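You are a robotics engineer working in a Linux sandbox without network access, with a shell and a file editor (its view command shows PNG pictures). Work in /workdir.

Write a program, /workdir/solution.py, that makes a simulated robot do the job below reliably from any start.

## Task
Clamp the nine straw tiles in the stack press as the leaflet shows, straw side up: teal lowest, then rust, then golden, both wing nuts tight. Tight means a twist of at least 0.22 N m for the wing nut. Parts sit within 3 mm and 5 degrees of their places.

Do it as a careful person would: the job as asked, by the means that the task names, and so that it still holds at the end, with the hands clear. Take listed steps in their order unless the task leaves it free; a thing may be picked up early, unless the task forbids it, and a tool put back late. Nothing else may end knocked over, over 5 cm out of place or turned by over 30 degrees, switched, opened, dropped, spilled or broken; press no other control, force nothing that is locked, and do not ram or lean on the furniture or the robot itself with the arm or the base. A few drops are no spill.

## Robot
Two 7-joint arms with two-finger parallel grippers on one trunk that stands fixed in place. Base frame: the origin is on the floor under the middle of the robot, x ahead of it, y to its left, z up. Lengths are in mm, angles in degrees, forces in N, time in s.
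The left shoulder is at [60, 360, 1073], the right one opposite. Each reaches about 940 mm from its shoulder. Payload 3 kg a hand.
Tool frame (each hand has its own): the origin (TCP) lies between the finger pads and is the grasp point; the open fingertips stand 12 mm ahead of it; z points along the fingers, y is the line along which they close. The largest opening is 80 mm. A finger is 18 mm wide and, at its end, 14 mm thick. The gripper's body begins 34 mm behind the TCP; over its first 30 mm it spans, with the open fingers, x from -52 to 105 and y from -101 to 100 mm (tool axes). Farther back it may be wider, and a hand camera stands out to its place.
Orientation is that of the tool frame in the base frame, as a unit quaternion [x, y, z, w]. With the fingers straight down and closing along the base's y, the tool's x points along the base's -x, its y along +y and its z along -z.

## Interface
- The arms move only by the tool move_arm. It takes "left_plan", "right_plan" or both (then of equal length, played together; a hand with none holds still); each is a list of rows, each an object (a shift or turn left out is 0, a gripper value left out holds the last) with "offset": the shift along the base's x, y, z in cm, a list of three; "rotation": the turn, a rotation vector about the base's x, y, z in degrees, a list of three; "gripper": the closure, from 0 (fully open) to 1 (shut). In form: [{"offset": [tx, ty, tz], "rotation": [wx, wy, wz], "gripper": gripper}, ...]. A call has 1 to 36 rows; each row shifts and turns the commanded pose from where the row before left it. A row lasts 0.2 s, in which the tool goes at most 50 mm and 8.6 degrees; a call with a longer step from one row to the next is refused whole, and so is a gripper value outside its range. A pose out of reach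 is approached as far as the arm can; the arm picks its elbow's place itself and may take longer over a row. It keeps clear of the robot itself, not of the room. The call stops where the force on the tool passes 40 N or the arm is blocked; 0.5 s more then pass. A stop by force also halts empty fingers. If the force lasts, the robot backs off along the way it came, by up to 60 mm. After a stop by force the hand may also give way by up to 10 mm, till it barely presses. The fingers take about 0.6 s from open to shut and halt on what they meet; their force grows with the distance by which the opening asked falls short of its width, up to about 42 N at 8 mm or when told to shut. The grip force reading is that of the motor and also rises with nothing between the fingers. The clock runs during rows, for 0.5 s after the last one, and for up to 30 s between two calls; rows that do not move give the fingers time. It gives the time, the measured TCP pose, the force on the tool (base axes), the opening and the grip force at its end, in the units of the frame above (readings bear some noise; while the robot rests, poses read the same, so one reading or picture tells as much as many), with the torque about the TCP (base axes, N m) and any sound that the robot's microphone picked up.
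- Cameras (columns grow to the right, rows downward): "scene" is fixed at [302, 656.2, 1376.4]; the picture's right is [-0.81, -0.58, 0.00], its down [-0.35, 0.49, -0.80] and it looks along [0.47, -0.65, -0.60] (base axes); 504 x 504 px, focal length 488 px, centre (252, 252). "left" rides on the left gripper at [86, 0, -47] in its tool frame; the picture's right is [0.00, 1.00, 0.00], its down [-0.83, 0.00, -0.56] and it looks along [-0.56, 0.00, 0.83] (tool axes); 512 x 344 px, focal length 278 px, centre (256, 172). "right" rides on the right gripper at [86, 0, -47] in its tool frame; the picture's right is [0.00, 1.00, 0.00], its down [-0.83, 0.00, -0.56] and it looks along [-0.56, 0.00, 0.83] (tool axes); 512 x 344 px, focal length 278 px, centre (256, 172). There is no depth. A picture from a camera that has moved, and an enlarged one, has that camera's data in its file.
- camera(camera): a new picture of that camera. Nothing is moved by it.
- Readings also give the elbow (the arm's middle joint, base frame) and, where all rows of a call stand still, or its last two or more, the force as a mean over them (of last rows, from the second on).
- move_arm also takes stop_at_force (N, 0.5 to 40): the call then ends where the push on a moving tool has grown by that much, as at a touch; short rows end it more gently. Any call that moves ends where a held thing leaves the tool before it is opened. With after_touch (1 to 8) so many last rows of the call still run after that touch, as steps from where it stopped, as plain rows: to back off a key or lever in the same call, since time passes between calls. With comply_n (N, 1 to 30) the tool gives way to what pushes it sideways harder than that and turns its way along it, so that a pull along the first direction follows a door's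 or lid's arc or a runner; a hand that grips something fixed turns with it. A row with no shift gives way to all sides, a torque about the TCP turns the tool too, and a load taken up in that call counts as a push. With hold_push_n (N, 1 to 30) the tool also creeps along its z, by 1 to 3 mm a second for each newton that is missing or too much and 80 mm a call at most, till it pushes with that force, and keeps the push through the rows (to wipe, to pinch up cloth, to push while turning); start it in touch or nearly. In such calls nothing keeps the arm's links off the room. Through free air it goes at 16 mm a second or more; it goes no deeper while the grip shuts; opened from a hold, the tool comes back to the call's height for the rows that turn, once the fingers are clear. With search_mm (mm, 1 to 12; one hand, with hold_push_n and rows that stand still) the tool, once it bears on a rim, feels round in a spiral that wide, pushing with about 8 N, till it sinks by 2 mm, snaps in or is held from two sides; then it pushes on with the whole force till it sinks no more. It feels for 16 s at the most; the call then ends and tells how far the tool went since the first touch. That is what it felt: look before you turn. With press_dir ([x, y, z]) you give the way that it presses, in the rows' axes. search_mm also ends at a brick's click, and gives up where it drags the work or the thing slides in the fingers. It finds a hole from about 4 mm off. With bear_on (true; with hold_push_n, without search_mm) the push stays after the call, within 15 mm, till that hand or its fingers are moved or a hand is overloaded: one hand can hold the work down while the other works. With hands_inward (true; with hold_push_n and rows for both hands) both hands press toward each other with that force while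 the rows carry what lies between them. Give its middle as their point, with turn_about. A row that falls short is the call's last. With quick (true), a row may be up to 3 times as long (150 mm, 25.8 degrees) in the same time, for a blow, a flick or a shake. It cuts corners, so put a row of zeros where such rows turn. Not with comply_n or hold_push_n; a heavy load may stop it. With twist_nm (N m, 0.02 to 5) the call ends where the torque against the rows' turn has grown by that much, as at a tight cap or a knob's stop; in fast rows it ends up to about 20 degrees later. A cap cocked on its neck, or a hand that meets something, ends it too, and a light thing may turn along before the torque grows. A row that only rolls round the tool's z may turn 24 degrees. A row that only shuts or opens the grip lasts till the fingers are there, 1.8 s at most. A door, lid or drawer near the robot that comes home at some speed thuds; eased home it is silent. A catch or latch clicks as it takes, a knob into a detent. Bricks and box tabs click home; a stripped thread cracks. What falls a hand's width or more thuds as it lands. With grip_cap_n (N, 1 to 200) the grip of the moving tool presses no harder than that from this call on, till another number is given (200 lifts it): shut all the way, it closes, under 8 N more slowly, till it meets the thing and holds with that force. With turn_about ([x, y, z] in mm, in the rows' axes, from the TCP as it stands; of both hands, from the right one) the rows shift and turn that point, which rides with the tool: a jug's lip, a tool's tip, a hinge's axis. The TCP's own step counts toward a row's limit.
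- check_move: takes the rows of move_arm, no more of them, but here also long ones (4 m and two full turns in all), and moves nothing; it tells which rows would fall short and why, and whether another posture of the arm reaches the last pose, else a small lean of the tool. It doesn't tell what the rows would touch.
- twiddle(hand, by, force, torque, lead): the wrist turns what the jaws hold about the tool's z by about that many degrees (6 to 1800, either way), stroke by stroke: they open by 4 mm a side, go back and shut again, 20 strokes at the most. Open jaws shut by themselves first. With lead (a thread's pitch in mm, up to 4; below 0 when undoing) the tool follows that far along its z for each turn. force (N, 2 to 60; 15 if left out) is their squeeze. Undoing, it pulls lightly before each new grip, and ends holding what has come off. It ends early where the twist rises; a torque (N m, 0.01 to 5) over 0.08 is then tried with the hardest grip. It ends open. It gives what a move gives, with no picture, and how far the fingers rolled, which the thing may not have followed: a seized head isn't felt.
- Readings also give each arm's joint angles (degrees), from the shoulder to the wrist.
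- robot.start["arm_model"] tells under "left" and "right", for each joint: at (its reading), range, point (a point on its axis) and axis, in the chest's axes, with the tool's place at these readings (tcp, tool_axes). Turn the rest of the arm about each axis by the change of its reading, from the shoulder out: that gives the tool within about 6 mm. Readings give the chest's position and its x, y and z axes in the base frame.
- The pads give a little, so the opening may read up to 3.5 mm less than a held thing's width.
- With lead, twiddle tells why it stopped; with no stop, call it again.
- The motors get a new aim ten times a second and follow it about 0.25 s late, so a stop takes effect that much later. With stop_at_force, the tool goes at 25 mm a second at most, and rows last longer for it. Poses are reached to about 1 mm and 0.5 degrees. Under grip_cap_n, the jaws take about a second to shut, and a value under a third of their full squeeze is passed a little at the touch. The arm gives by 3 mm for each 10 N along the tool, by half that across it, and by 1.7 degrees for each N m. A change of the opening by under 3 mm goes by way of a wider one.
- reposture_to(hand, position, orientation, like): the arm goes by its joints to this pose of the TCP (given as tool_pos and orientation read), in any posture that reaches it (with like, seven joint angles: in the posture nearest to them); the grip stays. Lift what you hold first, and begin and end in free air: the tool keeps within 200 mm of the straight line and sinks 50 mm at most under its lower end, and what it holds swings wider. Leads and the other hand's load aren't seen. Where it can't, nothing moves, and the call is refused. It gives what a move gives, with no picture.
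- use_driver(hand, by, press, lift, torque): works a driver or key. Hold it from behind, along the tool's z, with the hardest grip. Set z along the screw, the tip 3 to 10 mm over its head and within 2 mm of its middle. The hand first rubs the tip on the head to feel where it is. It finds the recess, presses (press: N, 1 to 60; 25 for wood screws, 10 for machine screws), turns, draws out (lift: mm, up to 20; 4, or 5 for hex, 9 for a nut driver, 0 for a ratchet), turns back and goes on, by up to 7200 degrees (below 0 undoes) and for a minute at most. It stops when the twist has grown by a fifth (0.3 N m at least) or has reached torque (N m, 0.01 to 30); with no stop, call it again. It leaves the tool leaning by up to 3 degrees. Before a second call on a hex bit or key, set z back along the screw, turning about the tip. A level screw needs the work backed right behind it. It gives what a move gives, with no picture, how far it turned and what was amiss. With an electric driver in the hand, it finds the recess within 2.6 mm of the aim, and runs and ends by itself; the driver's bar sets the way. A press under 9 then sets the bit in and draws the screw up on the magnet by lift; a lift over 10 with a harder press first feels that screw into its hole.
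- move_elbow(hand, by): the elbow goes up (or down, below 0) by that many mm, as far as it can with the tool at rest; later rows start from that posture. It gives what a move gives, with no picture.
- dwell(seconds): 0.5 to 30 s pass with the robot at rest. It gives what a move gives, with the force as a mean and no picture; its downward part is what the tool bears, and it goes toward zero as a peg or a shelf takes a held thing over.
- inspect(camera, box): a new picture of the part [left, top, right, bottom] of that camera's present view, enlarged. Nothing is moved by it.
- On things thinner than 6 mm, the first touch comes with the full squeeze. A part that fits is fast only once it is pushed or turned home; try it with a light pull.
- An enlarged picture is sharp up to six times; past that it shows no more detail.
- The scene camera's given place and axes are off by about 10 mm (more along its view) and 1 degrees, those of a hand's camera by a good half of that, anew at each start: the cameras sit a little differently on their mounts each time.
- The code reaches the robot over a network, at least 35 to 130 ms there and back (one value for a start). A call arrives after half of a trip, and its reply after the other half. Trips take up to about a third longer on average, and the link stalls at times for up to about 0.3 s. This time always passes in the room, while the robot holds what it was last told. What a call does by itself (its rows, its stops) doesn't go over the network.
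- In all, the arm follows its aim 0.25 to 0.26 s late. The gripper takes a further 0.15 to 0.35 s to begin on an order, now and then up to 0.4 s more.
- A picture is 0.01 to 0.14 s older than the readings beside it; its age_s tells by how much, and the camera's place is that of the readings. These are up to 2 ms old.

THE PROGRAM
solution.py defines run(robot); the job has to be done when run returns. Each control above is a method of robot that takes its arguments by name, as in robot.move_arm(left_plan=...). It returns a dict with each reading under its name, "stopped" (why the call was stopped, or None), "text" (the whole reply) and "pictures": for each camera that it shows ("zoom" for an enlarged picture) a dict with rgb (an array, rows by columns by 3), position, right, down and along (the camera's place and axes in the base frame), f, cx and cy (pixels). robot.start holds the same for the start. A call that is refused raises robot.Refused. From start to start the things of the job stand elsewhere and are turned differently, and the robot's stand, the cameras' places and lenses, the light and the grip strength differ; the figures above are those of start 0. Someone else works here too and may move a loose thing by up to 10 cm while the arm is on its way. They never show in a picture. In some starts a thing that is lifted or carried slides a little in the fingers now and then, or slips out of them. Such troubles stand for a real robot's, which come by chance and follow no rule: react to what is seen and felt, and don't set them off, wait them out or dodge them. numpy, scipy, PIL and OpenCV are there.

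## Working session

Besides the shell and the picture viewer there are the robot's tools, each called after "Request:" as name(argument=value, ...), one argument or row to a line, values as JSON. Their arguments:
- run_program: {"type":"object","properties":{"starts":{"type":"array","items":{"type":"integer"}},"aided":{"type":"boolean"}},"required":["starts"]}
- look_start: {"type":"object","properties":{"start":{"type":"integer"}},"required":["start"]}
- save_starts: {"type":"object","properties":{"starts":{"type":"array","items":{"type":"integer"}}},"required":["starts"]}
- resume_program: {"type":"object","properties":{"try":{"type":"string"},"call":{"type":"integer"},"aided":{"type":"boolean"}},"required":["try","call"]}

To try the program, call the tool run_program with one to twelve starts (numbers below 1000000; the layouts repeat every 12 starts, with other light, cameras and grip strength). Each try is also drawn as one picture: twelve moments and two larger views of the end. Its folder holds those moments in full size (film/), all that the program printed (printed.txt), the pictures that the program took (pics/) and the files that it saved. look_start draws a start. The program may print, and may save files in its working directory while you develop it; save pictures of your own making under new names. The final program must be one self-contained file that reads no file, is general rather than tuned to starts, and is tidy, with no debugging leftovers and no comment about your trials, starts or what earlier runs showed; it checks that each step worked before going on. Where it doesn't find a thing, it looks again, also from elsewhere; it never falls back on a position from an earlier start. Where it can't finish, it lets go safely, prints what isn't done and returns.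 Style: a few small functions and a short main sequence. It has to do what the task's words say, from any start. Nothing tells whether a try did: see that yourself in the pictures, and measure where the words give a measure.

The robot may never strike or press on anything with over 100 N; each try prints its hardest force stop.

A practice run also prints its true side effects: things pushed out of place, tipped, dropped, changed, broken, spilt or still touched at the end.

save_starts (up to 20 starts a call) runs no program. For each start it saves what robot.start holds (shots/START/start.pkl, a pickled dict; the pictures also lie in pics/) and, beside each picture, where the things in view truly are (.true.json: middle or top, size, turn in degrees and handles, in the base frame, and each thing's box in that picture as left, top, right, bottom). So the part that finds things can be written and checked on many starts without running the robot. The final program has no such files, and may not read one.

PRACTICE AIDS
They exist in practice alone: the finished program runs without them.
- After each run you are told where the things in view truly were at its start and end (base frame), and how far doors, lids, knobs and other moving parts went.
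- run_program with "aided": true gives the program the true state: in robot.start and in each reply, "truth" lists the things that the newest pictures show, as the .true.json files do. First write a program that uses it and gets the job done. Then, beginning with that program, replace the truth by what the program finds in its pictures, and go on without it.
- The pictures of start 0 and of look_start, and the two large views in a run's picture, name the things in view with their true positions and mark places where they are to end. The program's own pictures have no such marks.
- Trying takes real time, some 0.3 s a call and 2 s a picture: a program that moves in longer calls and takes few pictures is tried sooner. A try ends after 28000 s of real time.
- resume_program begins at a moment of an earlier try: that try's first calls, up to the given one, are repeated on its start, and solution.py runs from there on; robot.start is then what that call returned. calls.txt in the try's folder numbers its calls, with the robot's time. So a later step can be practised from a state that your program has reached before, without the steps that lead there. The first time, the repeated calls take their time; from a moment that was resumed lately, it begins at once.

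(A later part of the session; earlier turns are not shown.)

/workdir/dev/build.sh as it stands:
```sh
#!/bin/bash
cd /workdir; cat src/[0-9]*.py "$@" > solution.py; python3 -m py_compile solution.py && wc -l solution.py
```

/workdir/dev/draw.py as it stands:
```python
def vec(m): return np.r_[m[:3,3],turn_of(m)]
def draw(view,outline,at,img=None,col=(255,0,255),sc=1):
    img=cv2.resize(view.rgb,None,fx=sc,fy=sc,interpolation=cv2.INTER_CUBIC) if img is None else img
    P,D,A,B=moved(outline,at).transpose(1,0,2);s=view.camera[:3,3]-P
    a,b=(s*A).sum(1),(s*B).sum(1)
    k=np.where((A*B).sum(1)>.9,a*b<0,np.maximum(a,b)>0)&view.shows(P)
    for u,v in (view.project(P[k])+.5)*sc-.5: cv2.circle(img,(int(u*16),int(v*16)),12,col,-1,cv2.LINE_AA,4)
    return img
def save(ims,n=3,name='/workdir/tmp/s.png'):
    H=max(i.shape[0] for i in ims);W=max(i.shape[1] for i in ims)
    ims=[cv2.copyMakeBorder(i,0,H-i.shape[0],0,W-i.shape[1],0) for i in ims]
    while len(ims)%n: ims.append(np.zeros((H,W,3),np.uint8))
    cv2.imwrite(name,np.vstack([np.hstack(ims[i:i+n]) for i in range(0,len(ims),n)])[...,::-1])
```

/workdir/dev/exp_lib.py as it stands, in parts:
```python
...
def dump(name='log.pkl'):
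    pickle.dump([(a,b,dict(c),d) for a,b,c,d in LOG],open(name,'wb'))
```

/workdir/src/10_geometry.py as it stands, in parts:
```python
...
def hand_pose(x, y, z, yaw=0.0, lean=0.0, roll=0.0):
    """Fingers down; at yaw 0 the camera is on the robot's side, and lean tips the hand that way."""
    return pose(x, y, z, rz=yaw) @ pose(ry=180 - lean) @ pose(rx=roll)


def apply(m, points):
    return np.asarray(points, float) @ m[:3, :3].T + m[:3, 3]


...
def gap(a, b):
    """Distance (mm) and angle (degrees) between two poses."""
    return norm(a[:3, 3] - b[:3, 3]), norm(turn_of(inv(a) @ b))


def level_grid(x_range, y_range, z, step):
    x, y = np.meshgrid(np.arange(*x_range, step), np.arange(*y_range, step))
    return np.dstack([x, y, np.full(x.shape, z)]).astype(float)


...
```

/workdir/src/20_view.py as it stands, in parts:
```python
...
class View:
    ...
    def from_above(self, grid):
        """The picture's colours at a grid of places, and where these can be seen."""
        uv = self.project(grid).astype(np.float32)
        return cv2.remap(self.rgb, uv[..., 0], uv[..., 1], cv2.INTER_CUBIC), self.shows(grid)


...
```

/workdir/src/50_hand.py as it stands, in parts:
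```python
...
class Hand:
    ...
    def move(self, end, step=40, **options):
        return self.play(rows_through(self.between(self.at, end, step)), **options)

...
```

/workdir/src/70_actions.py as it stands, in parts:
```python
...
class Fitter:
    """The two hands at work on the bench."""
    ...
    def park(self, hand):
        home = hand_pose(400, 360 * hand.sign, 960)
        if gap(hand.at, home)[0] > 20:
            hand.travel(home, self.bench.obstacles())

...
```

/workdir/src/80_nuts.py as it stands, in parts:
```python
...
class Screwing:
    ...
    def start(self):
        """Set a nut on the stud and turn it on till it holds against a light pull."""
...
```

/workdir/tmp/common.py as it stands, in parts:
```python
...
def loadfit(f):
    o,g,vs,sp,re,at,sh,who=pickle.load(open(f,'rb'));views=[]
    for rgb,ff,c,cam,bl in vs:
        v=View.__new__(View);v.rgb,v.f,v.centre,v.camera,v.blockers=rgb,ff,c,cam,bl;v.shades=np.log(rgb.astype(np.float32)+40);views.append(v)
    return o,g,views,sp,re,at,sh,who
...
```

```bash
cd /workdir/runs && awk '$1>670.8 && $1<682' 019_start120/dev.txt | sed -E "s/ M \[[^]]*\]//; s/  +/ /g" | cut -c1-150 | head -9; awk '$1>560 && $1<604' 019_start0/dev.txt | grep " r " | sed -E "s/ F \[.* M \[[^]]*\]//; s/\{.*\}//; s/  +/ /g" | cut -c1-140 | tail -14; echo; for d in 019_start{0,3,4,8,11}; do grep " r " $d/dev.txt | sed -nE 's/.* r ([a-z_.]+) .*el \[ *(-?[0-9]+) +(-?[0-9]+) .*/\3 \1/p' | sort -n | head -3 | tr '\n' ' '; echo; done
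```

```text
 678.4 l set_down.go 33 [ 605.6 -192. 800.7 -154.4 -38.3 0.1] w 39.4 F [ 0.1 -0.6 -0.4] q [ 52 60 -1 68 -47 52 -72] el [ 255 112 1154] 
 678.4 TROUBLE the left hand did not get where it should (None)
 679.9 l set_down.go 10 [ 605.6 -191.6 800.6 -154.3 -38.2 0. ] w 39.4 F [ 0.1 0.5 -0.5] q [ 52 60 -1 68 -47 52 -71] el [ 255 112 1154] 
 679.9 TROUBLE the left hand did not get where it should (None)
 681.4 l set_down.go 10 [ 605.6 -191.6 800.6 -154.3 -38.2 0. ] w 39.4 F [ 0.2 0.4 -0.6] q [ 52 60 -1 68 -47 52 -71] el [ 255 112 1154] 
 681.4 TROUBLE the left hand did not get where it should (None)
 563.8 r seat.bear_down 30 [779. 48.6 801.6 87.5 24.9 0. ] w 47.1 q [ 18 71 14 49 11 49 -71] el [ 362 -236 1098] 
 566.1 r walled_in.bear_down 9 [778.7 47.1 801.8 87.6 25. -0. ] w 47.1 q [ 18 71 14 50 11 49 -72] el [ 360 -235 1100] 
 568.5 r walled_in.bear_down 9 [780. 50.4 801.6 87.6 24.8 -0. ] w 47.1 q [ 19 72 14 48 11 50 -71] el [ 358 -238 1094] 
 569.7 r walled_in.bear_down 3 [779.6 49.6 801.7 87.5 24.9 0. ] w 47.1 q [ 18 71 14 49 11 49 -71] el [ 364 -232 1095] 
 574.8 r set_down.go 20 [624.2 148.8 888.8 -2.8 25.1 -0.3] w 47.1 q [ 71 48 -33 89 8 31 47] el [ 192 -111 1233] 
 576.8 r set_down.go 7 [626.4 150.1 770.8 -2.6 25. -0.2] w 47.1 q [ 68 61 -30 83 12 24 48] el [ 213 -84 1157] 
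 579.3 r set_down.bear_down 10 [626.1 149.9 762. -2.6 25. -0.1] w 47.1 q [ 68 62 -29 82 12 24 48] el [ 212 -85 1152] 
 581.1 r release.set_width 4 [626.1 150. 762. -2.6 25. -0.1] w 56.8 q [ 68 62 -29 82 12 24 48] el [ 212 -85 1152] 
 582.9 r release.rise 6 [626.4 150.2 805.8 -2.6 25. -0.1] w 56.8 q [ 69 57 -30 85 11 26 47] el [ 206 -89 1183] 
 584.7 r recover.set_width 4 [626.3 150.3 806.9 -2.6 25. -0.1] w 66.8 q [ 69 57 -31 85 11 26 47] el [ 210 -88 1184] 
 586.5 r recover.rise 6 [625.9 150.9 851.4 -2.6 25. -0.1] w 66.8 q [ 70 52 -32 87 10 29 47] el [ 198 -99 1210] 
 593.8 r park.travel 24 [ 400.5 -362. 961. 0.6 0.1 0.1] w 66.8 q [ 45 -38 -50 161 -37 52 27] el [ -3 -518 1350] 
 595.0 r park.travel 3 [ 400.3 -359.9 959. 0.1 0.1 0.1] w 66.8 q [ 45 -38 -50 161 -37 51 27] el [ -3 -514 1352] 

-518 park.travel -514 park.travel -425 take.settle 
-443 approach.set_width -439 park.travel -439 park.travel 
-458 approach.go -458 approach.go -458 take.rise 
-455 take.move -455 take.set_width -455 take.settle 
-421 approach.set_width -421 release.rise -421 set_down.go 
```

```bash
cd /workdir
cat > dev/y.py <<'E'

def run(robot):
    n = int(os.getcwd().split('start')[-1])
    F = Fitter(robot); h = F.hands[n % 2]
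    F.park(F.hands[1 - n % 2])
    for delta, y in ((0, 0), (20, 35), (-15, -30), (35, 35)):
        yaw = 180 + delta * h.sign
        above = hand_pose(760, y * h.sign, 940, yaw)
        h.move(above)
        for lean, z in ((-45, 940), (-85, 940), (-85, 885), (-85, 940)):
            end = hand_pose(760, y * h.sign, z, yaw, lean)
            stop = h.move(end)
            if z < 900 or gap(h.at, end)[1] > 2: print(h.side, delta, lean, z, np.round(gap(h.at, end), 1), np.int32(h.reply[h.side + '_joint angles']), np.int32(h.elbow), (stop or '')[:60])
        h.move(above); print('   back', np.round(gap(h.at, above), 1), np.int32(h.reply[h.side + '_joint angles']))
E
dev/build.sh dev/hooks.py dev/y.py; python3 -c "
import pickle;s=pickle.load(open('shots/0/start.pkl','rb'));print(s['arm_model']['left']['range'],s['arm_model']['right']['range'])"
```

```text
1261 solution.py
[[-164.0, 164.0], [-99.0, 99.0], [-164.0, 164.0], [6.0, 174.0], [-164.0, 164.0], [-33.0, 179.0], [-209.0, 119.0]] [[-164.0, 164.0], [-99.0, 99.0], [-164.0, 164.0], [6.0, 174.0], [-164.0, 164.0], [-33.0, 179.0], [-209.0, 119.0]]
```

Request:
run_program(
  starts=[0,1],
)

```text
start 0: the program ran to its end; ended at 61 s after 25 calls; force stops 0; side effects: none; picture: runs/020_start0/film.png
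truly, at the start (base frame, mm): iron press base middle [776.0, -7.0, 795.0], turned -92.0 degrees; teal straw tile middle [756.0, -310.0, 745.0], turned -94.0 degrees; teal straw tile middle [618.0, -102.0, 745.0], turned -59.0 degrees; teal straw tile middle [880.0, -401.0, 745.0], turned -113.0 degrees; beaded caul middle [589.0, 235.0, 747.0], turned -92.0 degrees; rust straw tile middle [663.0, -387.0, 745.0], turned -67.0 degrees; rust straw tile middle [662.0, -229.0, 745.0], turned -114.0 degrees; rust straw tile middle [875.0, -321.0, 745.0], turned -51.0 degrees; beaded caul middle [731.0, 317.0, 747.0], turned -97.0 degrees; golden straw tile middle [846.0, -239.0, 745.0], turned -94.0 degrees; golden straw tile middle [748.0, -222.0, 745.0], turned -117.0 degrees; golden straw tile middle [749.0, -404.0, 745.0], turned -103.0 degrees; dark pressure bar middle [833.0, 302.0, 749.0], turned -91.0 degrees; thick washer middle [609.0, 70.0, 744.0], turned -81.0 degrees; thick washer middle [655.0, 54.0, 744.0], turned -91.0 degrees; wing nut middle [627.0, 3.0, 751.0], turned -104.0 degrees
truly, at the end (base frame, mm): iron press base middle [776.0, -7.0, 795.0], turned -92.0 degrees; teal straw tile middle [756.0, -310.0, 745.0], turned -94.0 degrees; teal straw tile middle [618.0, -102.0, 745.0], turned -59.0 degrees; teal straw tile middle [880.0, -401.0, 745.0], turned -113.0 degrees; beaded caul middle [589.0, 235.0, 747.0], turned -92.0 degrees; rust straw tile middle [663.0, -387.0, 745.0], turned -67.0 degrees; rust straw tile middle [662.0, -229.0, 745.0], turned -114.0 degrees; rust straw tile middle [875.0, -321.0, 745.0], turned -51.0 degrees; beaded caul middle [731.0, 317.0, 747.0], turned -97.0 degrees; golden straw tile middle [846.0,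 -239.0, 745.0], turned -94.0 degrees; golden straw tile middle [748.0, -222.0, 745.0], turned -117.0 degrees; golden straw tile middle [749.0, -404.0, 745.0], turned -103.0 degrees; dark pressure bar middle [833.0, 302.0, 749.0], turned -91.0 degrees; thick washer middle [609.0, 70.0, 744.0], turned -81.0 degrees; thick washer middle [655.0, 54.0, 744.0], turned -91.0 degrees; wing nut middle [627.0, 3.0, 751.0], turned -104.0 degrees
left 0 -85 885 [0.8 0.4] [  52   50  -24   91 -129   43  -15] [ 267  148 1214] 
   back [1.4 0.3] [  16   58   21   49  -19   75 -146]
left 20 -85 885 [1.7 0.3] [  55   53  -26   90 -101   51  -31] [ 257  138 1204] 
   back [1.2 0.4] [  14   51   18   60  -15   69 -129]
left -15 -85 885 [2.4 0.4] [  77   99  -72   90   29  -32 -115] [207  78 996] 
   back [1.9 0.4] [  21   66   21   34  -19   81 -161]
left 35 -85 885 [1.  0.3] [ 55  59 -26  79 -80  61 -43] [ 263  123 1169] 
   back [2.3 0.3] [  16   51   14   59  -11   69 -115]

start 1: the program ran to its end; ended at 61 s after 25 calls; force stops 0; side effects: none; picture: runs/020_start1/film.png
truly, at the start (base frame, mm): iron press base middle [773.0, -3.0, 795.0], turned -83.0 degrees; teal straw tile middle [761.0, -302.0, 745.0], turned -77.0 degrees; teal straw tile middle [618.0, -214.0, 745.0], turned -95.0 degrees; teal straw tile middle [900.0, -414.0, 745.0], turned -87.0 degrees; beaded caul middle [651.0, 263.0, 747.0], turned -86.0 degrees; rust straw tile middle [654.0, -428.0, 745.0], turned -87.0 degrees; rust straw tile middle [712.0, -196.0, 745.0], turned -94.0 degrees; rust straw tile middle [835.0, -324.0, 745.0], turned -87.0 degrees; beaded caul middle [747.0, 291.0, 747.0], turned -83.0 degrees; golden straw tile middle [791.0, -204.0, 745.0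], turned -78.0 degrees; golden straw tile middle [634.0, -317.0, 745.0], turned -112.0 degrees; golden straw tile middle [755.0, -401.0, 745.0], turned -93.0 degrees; dark pressure bar middle [895.0, 284.0, 749.0], turned -76.0 degrees; thick washer middle [593.0, 58.0, 744.0], turned -97.0 degrees; thick washer middle [676.0, -45.0, 744.0], turned -84.0 degrees; wing nut middle [629.0, -16.0, 751.0], turned -79.0 degrees
truly, at the end (base frame, mm): iron press base middle [773.0, -3.0, 795.0], turned -83.0 degrees; teal straw tile middle [761.0, -302.0, 745.0], turned -77.0 degrees; teal straw tile middle [618.0, -214.0, 745.0], turned -95.0 degrees; teal straw tile middle [900.0, -414.0, 745.0], turned -87.0 degrees; beaded caul middle [651.0, 263.0, 747.0], turned -86.0 degrees; rust straw tile middle [654.0, -428.0, 745.0], turned -87.0 degrees; rust straw tile middle [712.0, -196.0, 745.0], turned -94.0 degrees; rust straw tile middle [835.0, -324.0, 745.0], turned -87.0 degrees; beaded caul middle [747.0, 291.0, 747.0], turned -83.0 degrees; golden straw tile middle [791.0, -204.0, 745.0], turned -78.0 degrees; golden straw tile middle [634.0, -317.0, 745.0], turned -112.0 degrees; golden straw tile middle [755.0, -401.0, 745.0], turned -93.0 degrees; dark pressure bar middle [895.0, 284.0, 749.0], turned -76.0 degrees; thick washer middle [593.0, 58.0, 744.0], turned -97.0 degrees; thick washer middle [676.0, -45.0, 744.0], turned -84.0 degrees; wing nut middle [629.0, -16.0, 751.0], turned -79.0 degrees
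right 0 -85 885 [1.5 0.2] [  54   51  -26   90 -127   42  -15] [ 262 -142 1211] 
   back [1.2 0.5] [  16   57   21   51  -18   73 -146]
right 20 -85 885 [0.8 0.1] [  55   53  -27   89 -100   50  -31] [ 258 -134 1202] 
   back [2.4 0.5] [  14   52   17   59  -14   69 -129]
right -15 -85 885 [1.1 0.4] [  42   48  -12   90 -153   43   -8] [ 288 -176 1222] 
   back [2.4 0.4] [  19   64   24   38  -22   79 -160]
right 35 -85 885 [1.4 0.4] [ 53  58 -22  79 -83  63 -44] [ 272 -130 1171] 
   back [1.5 0.4] [  15   51   16   60  -13   69 -114]
```

```bash
cd /workdir/runs/019_start11 && ls film; grep -E "measure_stack|check_placed|carry|short" dev.txt | awk '$1>390' | sed -E "s/  +/ /g" | cut -c1-135 | head -34
```

```text
00_0s.png
01_65s.png
02_134s.png
03_225s.png
04_325s.png
05_509s.png
06_713s.png
07_1040s.png
08_1218s.png
09_1513s.png
10_1767s.png
11_2134s.png
 391.4 short caul 1.5 True
 395.6 fit 23 measure_stack. change [-1.03, -0.02, -0.14, 0.0, 0.0, 0.01] share 0.93 at [769.4 3.9 740.3 -0. 0. 98.3]
 395.6 fit 24 check_placed. change [0.52, -0.0, 0.49, -0.76, -0.32, 0.09] share 0.91 at [769.3 4.5 772.8 -0.3 -0.9 98.4]
 415.1 carry rust tile right 17 [ 664. -415.5 758.3 14.8 -25. 0. ] [749.5 1.1 802.5 188.3 -25. -0. ]
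 453.1 carry rust tile right 18 [ 642.2 -382.4 758.4 114.9 -25. 0. ] [749.5 1.1 802.5 188.3 -25. -0. ]
 469.9 fit 28 measure_stack. change [0.02, -0.42, 1.08, -0.0, -0.0, 0.13] share 0.68 at [769.8 4. 741.4 -0. -0. 98.4]
 528.2 short rust tile -1.2 False
 531.4 fit 30 measure_stack. change [-0.04, 0.79, 0.13, -0.01, -0.0, -0.19] share 0.64 at [769. 3.9 741.5 -0. -0. 98.2]
 583.7 short rust tile -1.3 True
 588.0 fit 31 measure_stack. change [-0.3, -0.57, 0.02, -0.0, -0.0, 0.19] share 0.75 at [769.6 3.7 741.6 -0. -0. 98.4]
 588.0 fit 32 check_placed. change [-0.18, 2.69, -0.05, -0.38, 0.07, 0.12] share 0.94 at [767. 3.1 785.5 -0.3 -0.3 98.5]
 605.5 carry rust tile right 16 [ 745.6 -240.5 758.2 27.1 25. 0. ] [761.6 58. 803.7 98.4 25. 0. ]
 618.4 fit 35 measure_stack. change [-0.03, -0.27, -1.16, -0.0, 0.0, 0.16] share 0.69 at [769.9 3.7 740.4 -0. 0. 98.6]
 663.7 short rust tile 0.9 False
 667.4 fit 37 measure_stack. change [1.26, 0.87, -0.54, 0.0, 0.0, -0.36] share 0.71 at [768.8 4.8 739.9 0. 0. 98.2]
 708.1 short rust tile 1.1 False
 712.9 fit 39 measure_stack. change [-0.44, -0.83, 0.45, 0.0, 0.0, 0.33] share 0.70 at [769.7 4.5 740.3 -0. 0. 98.5]
 761.6 short rust tile 1.0 True
 766.0 fit 40 measure_stack. change [-0.26, 0.72, 0.1, 0.0, 0.0, -0.55] share 0.73 at [769.1 4.1 740.4 -0. 0. 98. ]
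 766.0 fit 41 check_placed. change [0.08, -0.6, 0.16, -1.76, -0.04, 0.03] share 0.82 at [761.3 63.7 784.6 -1.3 -1.5 98. ]
 852.8 carry rust tile right 9 [ 750.5 -210.4 755.5 98. -0. -0. ] [777.4 -55.3 799.9 98. -0. -0. ]
 890.0 carry rust tile right 9 [ 754. -213.8 755.2 98. -0. 0. ] [777.4 -55.3 799.9 98. -0. -0. ]
 902.6 fit 46 measure_stack. change [-0.01, -0.17, -0.35, 0.0, -0.0, 0.31] share 0.98 at [769.2 4.1 740.1 0. 0. 98.3]
 941.8 short rust tile 0.8 False
 943.9 fit 48 measure_stack. change [0.49, 0.07, -0.0, 0.0, 0.0, 0.09] share 0.94 at [769.1 4.6 740.1 0. 0. 98.4]
 984.3 short rust tile 0.8 False
 986.4 fit 50 measure_stack. change [0.23, -0.21, 0.58, 0.0, 0.0, -0.01] share 0.95 at [769.3 4.8 740.6 -0. 0. 98.4]
1026.9 short rust tile 0.1 False
1063.6 carry rust tile right 9 [ 688.3 -120.5 755.5 8.4 0. -0. ] [778. -54.5 800.1 98.4 -0. -0. ]
1078.9 fit 53 measure_stack. change [-0.57, 0.15, -0.52, 0.0, 0.0, -0.0] share 0.87 at [769.2 4.3 740.1 0. 0. 98.4]
1123.9 short rust tile 2.2 False
1126.0 fit 55 measure_stack. change [-0.15, 0.06, -0.3, 0.0, -0.0, -0.04] share 0.87 at [769.2 4.1 739.8 0. 0. 98.3]
1171.0 short rust tile 2.1 False
1174.2 fit 57 measure_stack. change [0.75, 0.11, 0.44, 0.0, 0.0, 0.12] share 0.95 at [769. 4.8 740.3 -0. 0. 98.5]
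```

```bash
cd /workdir/runs/019_start11 && awk '$1>111 && $1<279' dev.txt | grep -E "walled_in|check_placed|carry|short|release.set" | sed -E "s/\{.*\}//; s/ M \[.*//; s/  +/ /g" | cut -c1-135; python3 - <<'E'
import cv2,numpy as np,pickle
ims=[]
for n in (18,22):
    v=pickle.load(open(f'fit{n:03d}.pkl','rb'))[2][0][0]
    ims.append(cv2.resize(v[...,::-1],None,fx=1.5,fy=1.5,interpolation=cv2.INTER_CUBIC))
cv2.imwrite('/workdir/tmp/s.png',ims[0])
E
```

```text
 130.8 carry teal tile right 18 [ 760.6 -308.1 758.2 90.8 -30. 0. ] [752.9 2.2 780.4 188.4 -30. -0. ]
 158.8 r walled_in.bear_down 9 [751.6 2.2 780.4 188.4 -30.5 -0.3] w 47.1 F [5.2 1.3 3.9]
 161.2 r walled_in.bear_down 9 [754. 3. 780.5 188.4 -30. -0.2] w 47.1 F [-7.4 -2.7 4.3]
 162.4 r walled_in.bear_down 3 [754.1 3. 780.5 188.4 -30. -0.2] w 47.1 F [-4.1 -1.6 3.4]
 164.7 r walled_in.bear_down 9 [754.5 1.5 780.6 188.4 -30.1 -0. ] w 47.1 F [-2.6 3.1 3.1]
 167.1 r walled_in.bear_down 9 [755.9 3.3 780.4 188.4 -30.1 -0.4] w 47.1 F [-2. -6.3 4.4]
 168.3 r walled_in.bear_down 3 [755.9 3.2 780.4 188.4 -30.1 -0.4] w 47.1 F [ 0.6 -3.7 4. ]
 168.3 short teal tile -1.3 True
 170.4 r release.set_width 4 [755.9 3.2 780.4 188.4 -30.1 -0.4] w 57.2 F [ 0.3 -0. 0.1]
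 172.2 fit 7 check_placed. change [0.61, -2.38, -0.05, 0.21, -0.24, 0.46] share 0.97 at [771.6 5.6 762.6 0.4 0. 98.8]
 188.8 carry teal tile right 18 [ 899.3 -281.7 758.2 7.6 25. -0. ] [762.1 54. 780.8 98.4 25. -0. ]
 215.0 r walled_in.bear_down 9 [761.8 54.2 779.6 98.4 25. -0.1] w 47.6 F [-1.9 2. 4.7]
 217.4 r walled_in.bear_down 9 [762.2 56. 779.8 98.3 24.8 0.1] w 47.6 F [-4.7 -8.5 4.7]
 218.6 r walled_in.bear_down 3 [762.1 55.9 779.8 98.3 24.9 0.2] w 47.6 F [ 0.6 -4. 2.5]
 220.9 r walled_in.bear_down 9 [760.6 55.3 779.9 98.4 24.9 0.4] w 47.6 F [ 6.5 -2.1 3.9]
 223.3 r walled_in.bear_down 9 [762.3 56. 780.1 98.2 24.7 -0.6] w 47.3 F [-15. -12.1 5.6]
 224.6 r walled_in.bear_down 3 [762. 55.8 779.9 98.3 24.8 -0.1] w 47.0 F [-2.8 -5.9 1.6]
 224.6 short teal tile -0.4 True
 226.7 r release.set_width 4 [761.8 55.7 780. 98.3 24.9 0. ] w 56.9 F [-0.3 0. 0.2]
 228.5 fit 12 check_placed. change [0.17, -0.69, -0.1, 0.34, -0.18, 0.66] share 0.97 at [761.4 64.7 761.8 0.4 0.2 98.8]
 240.9 carry teal tile right 14 [ 664.8 -231.4 755.9 65.6 -5. 0. ] [777.7 -53.3 778.1 98.2 -5. -0. ]
 264.8 r walled_in.bear_down 9 [777.5 -52.9 777.9 98.5 -5. 0.1] w 46.9 F [ 0.3 -6. 4. ]
 267.1 r walled_in.bear_down 9 [776.7 -54.6 778.1 98.5 -4.8 0. ] w 46.9 F [-0.8 4.1 3.8]
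 268.3 r walled_in.bear_down 3 [776.8 -54.6 778. 98.5 -4.9 -0. ] w 46.9 F [-2.3 3.5 4.5]
 270.6 r walled_in.bear_down 9 [776.4 -54.7 778.2 98.5 -4.8 0.4] w 46.9 F [8.3 6. 3.3]
 273.0 r walled_in.bear_down 9 [778.2 -54.2 778.3 98.5 -4.9 -0.3] w 46.9 F [-9.3 0.4 5.1]
 274.2 r walled_in.bear_down 3 [778.2 -54.2 778.3 98.5 -4.9 -0.2] w 46.9 F [-5.5 2. 3. ]
 274.2 short teal tile -0.6 True
 276.4 r release.set_width 4 [778.1 -54.2 778.3 98.7 -4.9 -0. ] w 56.7 F [ 0. -0.1 0.4]
 278.1 fit 17 check_placed. change [-0.66, -0.47, -0.04, -0.01, -0.4, -0.32] share 0.98 at [778.3 -55.5 762.2 0.3 -0.3 98. ]
```

View /workdir/tmp/s.png

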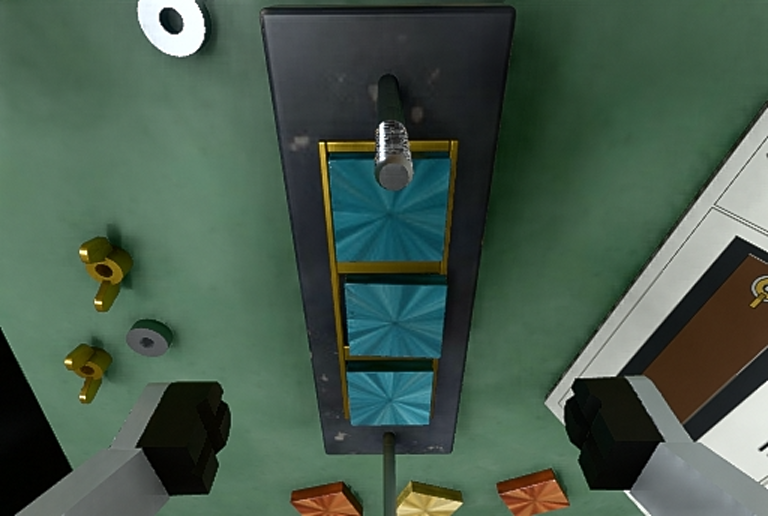

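```bash
cd /workdir && cat > tmp/c1.py <<'E'
exec(open('/workdir/tmp/common.py').read())
import re,os
cases=[]
for d in sorted(glob.glob('runs/01[679]_start*')):
    if not os.path.exists(d+'/dev.txt'): continue
    step=None
    for l in open(d+'/dev.txt'):
        if 'STEP' in l: step=tuple(map(int,l.split()[2:]))
        m=re.search(r'fit (\d+) check_placed',l)
        if m and step and step[0] in (22,44,66): cases.append((d,step,int(m.group(1))))
pickle.dump(cases,open('tmp/cases.pkl','wb'))
for lvl in (22,44,66):
    print(lvl)
    out=[]
    for d,s,n in cases:
        if s[0]!=lvl: continue
        o,g,vs,sp,re_,at,sh,who=loadfit(f'{d}/fit{n:03d}.pkl'); c=vec(inv(g)@at)
        out.append('%s/%s:%d(%.1f %.1f)'%(d[6:8],d[14:],s[1],c[0],c[1]))
    print(' '.join(out))
E
python3 tmp/c1.py
```

```text
22
16/0:60(-0.4 0.8) 16/0:0(0.3 0.4) 16/0:-60(0.1 -0.2) 16/11:60(0.5 -0.3) 16/11:0(0.5 -0.1) 16/11:-60(-0.5 -0.1) 16/3:60(-0.5 0.8) 16/3:0(-0.3 0.2) 16/3:-60(-0.6 -0.4) 16/4:60(0.3 0.4) 16/4:0(0.2 -0.3) 16/4:-60(-0.7 2.4) 17/0:60(1.2 0.7) 17/0:0(0.9 0.2) 17/0:-60(0.2 0.5) 17/10:60(0.9 0.5) 17/10:0(0.2 0.3) 17/10:-60(0.3 0.7) 17/4:60(0.5 0.4) 17/4:0(0.1 -0.1) 17/4:-60(0.1 0.6) 17/8:60(4.9 -0.2) 19/0:0(-0.5 -0.2) 19/0:60(-0.3 0.3) 19/0:-60(-0.5 -0.3) 19/11:0(0.6 -2.4) 19/11:60(0.2 -0.7) 19/11:-60(-0.7 -0.5) 19/3:0(0.4 0.5) 19/3:60(-0.2 -1.1) 19/3:-60(0.3 0.5) 19/4:0(-0.2 0.1) 19/4:60(-0.1 0.2) 19/4:-60(0.1 2.7) 19/8:0(-0.2 0.5) 19/8:60(-0.1 0.4)
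44
16/0:60(-0.5 -1.0) 16/0:0(0.2 -1.8) 16/0:-60(-0.2 -2.0) 16/11:60(-0.6 0.9) 16/11:0(-0.7 2.0) 16/11:-60(0.5 -0.7) 16/3:60(-1.3 -0.3) 16/3:0(0.1 2.4) 16/3:-60(-1.0 1.4) 16/4:60(-0.2 1.4) 17/0:60(1.2 0.4) 17/0:0(-0.1 0.7) 17/0:-60(0.0 0.4) 17/10:60(1.2 0.5) 17/10:0(0.6 0.1) 17/10:-60(0.2 0.9) 17/4:60(0.4 -2.2) 17/4:0(0.1 -0.1) 17/4:-60(0.1 0.6) 19/0:0(-0.6 -0.8) 19/11:0(-0.2 2.7) 19/11:60(0.1 -0.6) 19/3:0(-0.8 1.9) 19/3:60(0.4 1.1) 19/3:-60(0.4 1.6) 19/4:0(0.1 1.8) 19/4:60(-0.2 1.8) 19/4:-60(-0.7 -1.8)
66
16/0:60(-0.5 -0.4) 16/0:0(0.0 -0.5) 16/0:-60(0.9 -0.4) 16/11:60(-1.3 0.3) 16/11:0(0.1 -0.1) 16/11:-60(0.5 -0.4) 16/3:60(-0.2 -0.8) 16/3:0(-0.0 -2.1) 16/3:-60(0.2 0.5) 17/0:60(0.7 0.3) 17/0:0(0.6 0.5) 17/0:-60(0.6 0.1) 17/10:60(0.7 0.2) 17/10:0(0.8 0.3) 17/10:-60(1.1 -4.9) 17/4:60(0.5 -0.1) 17/4:0(0.2 -0.2) 17/4:-60(0.1 -0.5) 19/3:0(0.0 -0.4) 19/3:60(-0.2 -1.0) 19/3:-60(0.3 0.7) 19/4:0(-0.1 -0.1) 19/4:60(0.8 0.6) 19/4:-60(-0.4 -0.5)
```

```bash
cd /workdir && cat > tmp/c2.py <<'E'
exec(open('/workdir/tmp/common.py').read())
cases=pickle.load(open('tmp/cases.pkl','rb'))
def pick(tag,lvl,x): return [c for c in cases if c[0].endswith(tag) and c[1]==(lvl,x)][-1]
ims=[]
for c in [pick('019_start4',22,-60),pick('019_start11',22,0),pick('019_start11',44,0),pick('019_start4',44,0),pick('019_start3',44,0),pick('019_start4',44,60),pick('016_start3',66,0),pick('019_start3',66,60)]:
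    o,g,vs,sp,re_,at,sh,who=loadfit(f'{c[0]}/fit{c[2]:03d}.pkl'); v=vs[0]
    grid=apply(g,level_grid((-40,40),(-40,40),10,0.3))
    im,seen=v.from_above(grid); im=np.ascontiguousarray((255*(im/255)**0.7).astype(np.uint8))
    for a in (-24,24):
        for b in (-24,24): cv2.drawMarker(im,(int((a+40)/.3),int((b+40)/.3)),(255,0,255),cv2.MARKER_CROSS,14,1)
    cv2.putText(im,'%s %s'%(c[0][6:],c[1]),(3,12),0,.45,(255,255,255),1); ims.append(im)
cv2.imwrite('tmp/s.png',np.vstack([np.hstack(ims[:4]),np.hstack(ims[4:])])[...,::-1])
E
python3 tmp/c2.py
```

```text
(no output)
```

View /workdir/tmp/s.png

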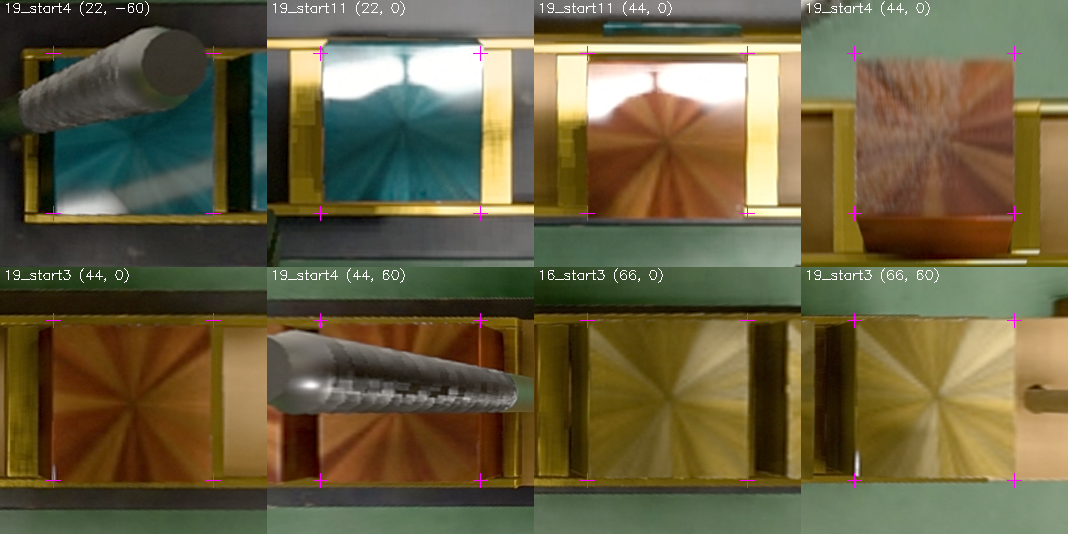

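```bash
cd /workdir/runs && grep -hE "feel_in|short (washer|wing)|start\.(roll|move)" 019_start3/dev.txt 019_start4/dev.txt | grep -v SLOW | sed -E "s/\{[^}]*\}//; s/ M \[.*el \[[^]]*\]//; s/  +/ /g; s/stopped in row [0-9]+ \([a-z ]+\)://" | cut -c1-230
```

```text
3402.0 l feel_in.bear_down 5 [796.9 69.4 847.1 -71.6 0.4 0.4] w 21.6 F [ 1. -0.3 2.8]  it sank and bears again, or is held from two sides; the commanded pose is now the measured one
3402.0 short washer -0.1 True
3441.9 r feel_in.bear_down 5 [ 759.1 -146.6 846.1 49.8 -0.2 -0.2] w 23.1 F [ 0.2 -0.3 2.4]  it sank and bears again, or is held from two sides; the commanded pose is now the measured one
3441.9 short washer -0.0 True
3484.8 l feel_in.bear_down 5 [796.2 69.4 863.1 20.6 -0.1 0.1] w 16.1 F [-0.6 -0.8 3.1]  it sank and bears again, or is held from two sides; the commanded pose is now the measured one
3484.8 short wing nut 0.1 True
3488.7 l start.roll 17 [ 796. 69.2 862.4 -159.4 -0.2 0.2] w 16.1 F [-4.2 0.4 3.8] 
3489.8 l start.move 11 [ 796. 69.2 862.4 -159.3 -0.2 0.2] w 16.1 F [1.1 0.4 1.6]  the force on the tool changed by as much as was asked; the commanded pose now lies on the row's line, as far along as th
3720.6 r feel_in.bear_down 5 [ 757.6 -147.1 862.7 149.9 0. 0.1] w 15.9 F [-0.4 -0.2 3.6]  it sank and bears again, or is held from two sides; the commanded pose is now the measured one
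3720.6 short wing nut 0.5 True
3724.6 r start.roll 17 [ 758.7 -147.7 862.2 -30.3 0.1 -0. ] w 15.9 F [ 2. -0.8 3.4] 
3725.9 r start.move 11 [ 758.7 -147.7 862.2 -30.4 0.1 -0. ] w 15.9 F [ 2.2 -0.1 0.5]  the force on the tool changed by as much as was asked; the commanded pose now lies on the row's line, as far along as t
3614.4 l feel_in.bear_down 5 [761.3 77.5 847.4 -73.4 0.2 0.1] w 21.9 F [0.1 0.3 2.8]  it sank and bears again, or is held from two sides; the commanded pose is now the measured one
3614.4 short washer 1.2 True
3649.8 r feel_in.bear_down 5 [ 825.9 -134.5 847.5 46.8 9.9 -0.3] w 21.2 F [-0.7 -0.3 1.5]  it sank and bears again, or is held from two sides; the commanded pose is now the measured one
3649.8 short washer 0.4 True
3694.4 l feel_in.bear_down 5 [763.4 77.4 863.2 20.7 -0.2 -0.3] w 15.9 F [-0.4 -0.1 3. ]  it sank and bears again, or is held from two sides; the commanded pose is now the measured one
3694.4 short wing nut 1.6 True
3698.4 l start.roll 17 [ 760.1 76.4 862.3 -159.3 -0. -0. ] w 15.9 F [-10.3 1.6 3.5] 
3699.3 l start.move 11 [ 760.1 76.4 862.3 -159.6 -0. -0. ] w 15.9 F [-0.3 0.4 0. ]  the force on the tool changed by as much as was asked; the commanded pose now lies on the row's line, as far along as th
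3916.8 r feel_in.bear_down 5 [ 824.9 -133.2 861.9 149.3 -0.1 0. ] w 15.9 F [-0.3 0.2 2. ]  it sank and bears again, or is held from two sides; the commanded pose is now the measured one
3916.8 short wing nut -1.1 True
3920.7 r start.roll 17 [ 826.8 -134.3 861.3 -30.9 -0.1 0.1] w 15.9 F [ 1.6 -2.1 4.7] 
3922.0 r start.move 11 [ 826.7 -134.3 861.3 -31. 0.1 -0. ] w 15.9 F [ 5.8 -0.5 -0.3]  the force on the tool changed by as much as was asked; the commanded pose now lies on the row's line, as far along as t
```

```bash
cd /workdir/runs && grep -E "not where|was missed|met something" 0{11,16,17,19}_start{?,??}/dev.txt | cut -c1-110 | head -20; grep -hE "fit [0-9]+ calibrate" 019_*/dev.txt | sed -E 's/.*share ([0-9.]+).*/\1/' | tr '\n' ' '; echo; grep -E "fit [0-9]+ approach" 0{11,16,17,19}_start{?,??}/dev.txt | python3 -c "
import sys,re
for l in sys.stdin:
    c=eval(re.search(r'change (\[[^]]*\])',l).group(1)); s=float(re.search(r'share ([0-9.]+)',l).group(1))
    if max(abs(c[0]),abs(c[1]))>4 or s<0.7: print(l[:20],c[:2],c[5],s)" | head -30
```

```text
011_start11/dev.txt: 235.2 TROUBLE the caul is not where it was [array([732.7, 387.6, 797.2])]
016_start0/dev.txt:2061.1 TROUBLE the wing nut is not where it was
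016_start0/dev.txt:2083.0 TROUBLE the wing nut is not where it was
016_start0/dev.txt:2106.0 TROUBLE the wing nut is not where it was
016_start0/dev.txt:2126.7 TROUBLE the wing nut is not where it was
016_start0/dev.txt:2147.3 TROUBLE the wing nut is not where it was
016_start3/dev.txt: 329.9 TROUBLE the fingers met something
016_start3/dev.txt: 365.2 TROUBLE the fingers met something
016_start4/dev.txt: 946.3 TROUBLE the fingers met something
016_start4/dev.txt: 976.6 TROUBLE the fingers met something
016_start11/dev.txt:2781.7 TROUBLE the wing nut is not where it was
019_start4/dev.txt:2588.6 TROUBLE the golden tile is not where it was
0.93 0.88 0.94 0.89 0.91 0.90 0.89 0.90 0.94 0.93 0.89 0.87 0.90 0.83 0.89 0.93 
019_start4/dev.txt:2 [-7.98, -4.88] 1.29 0.18
```

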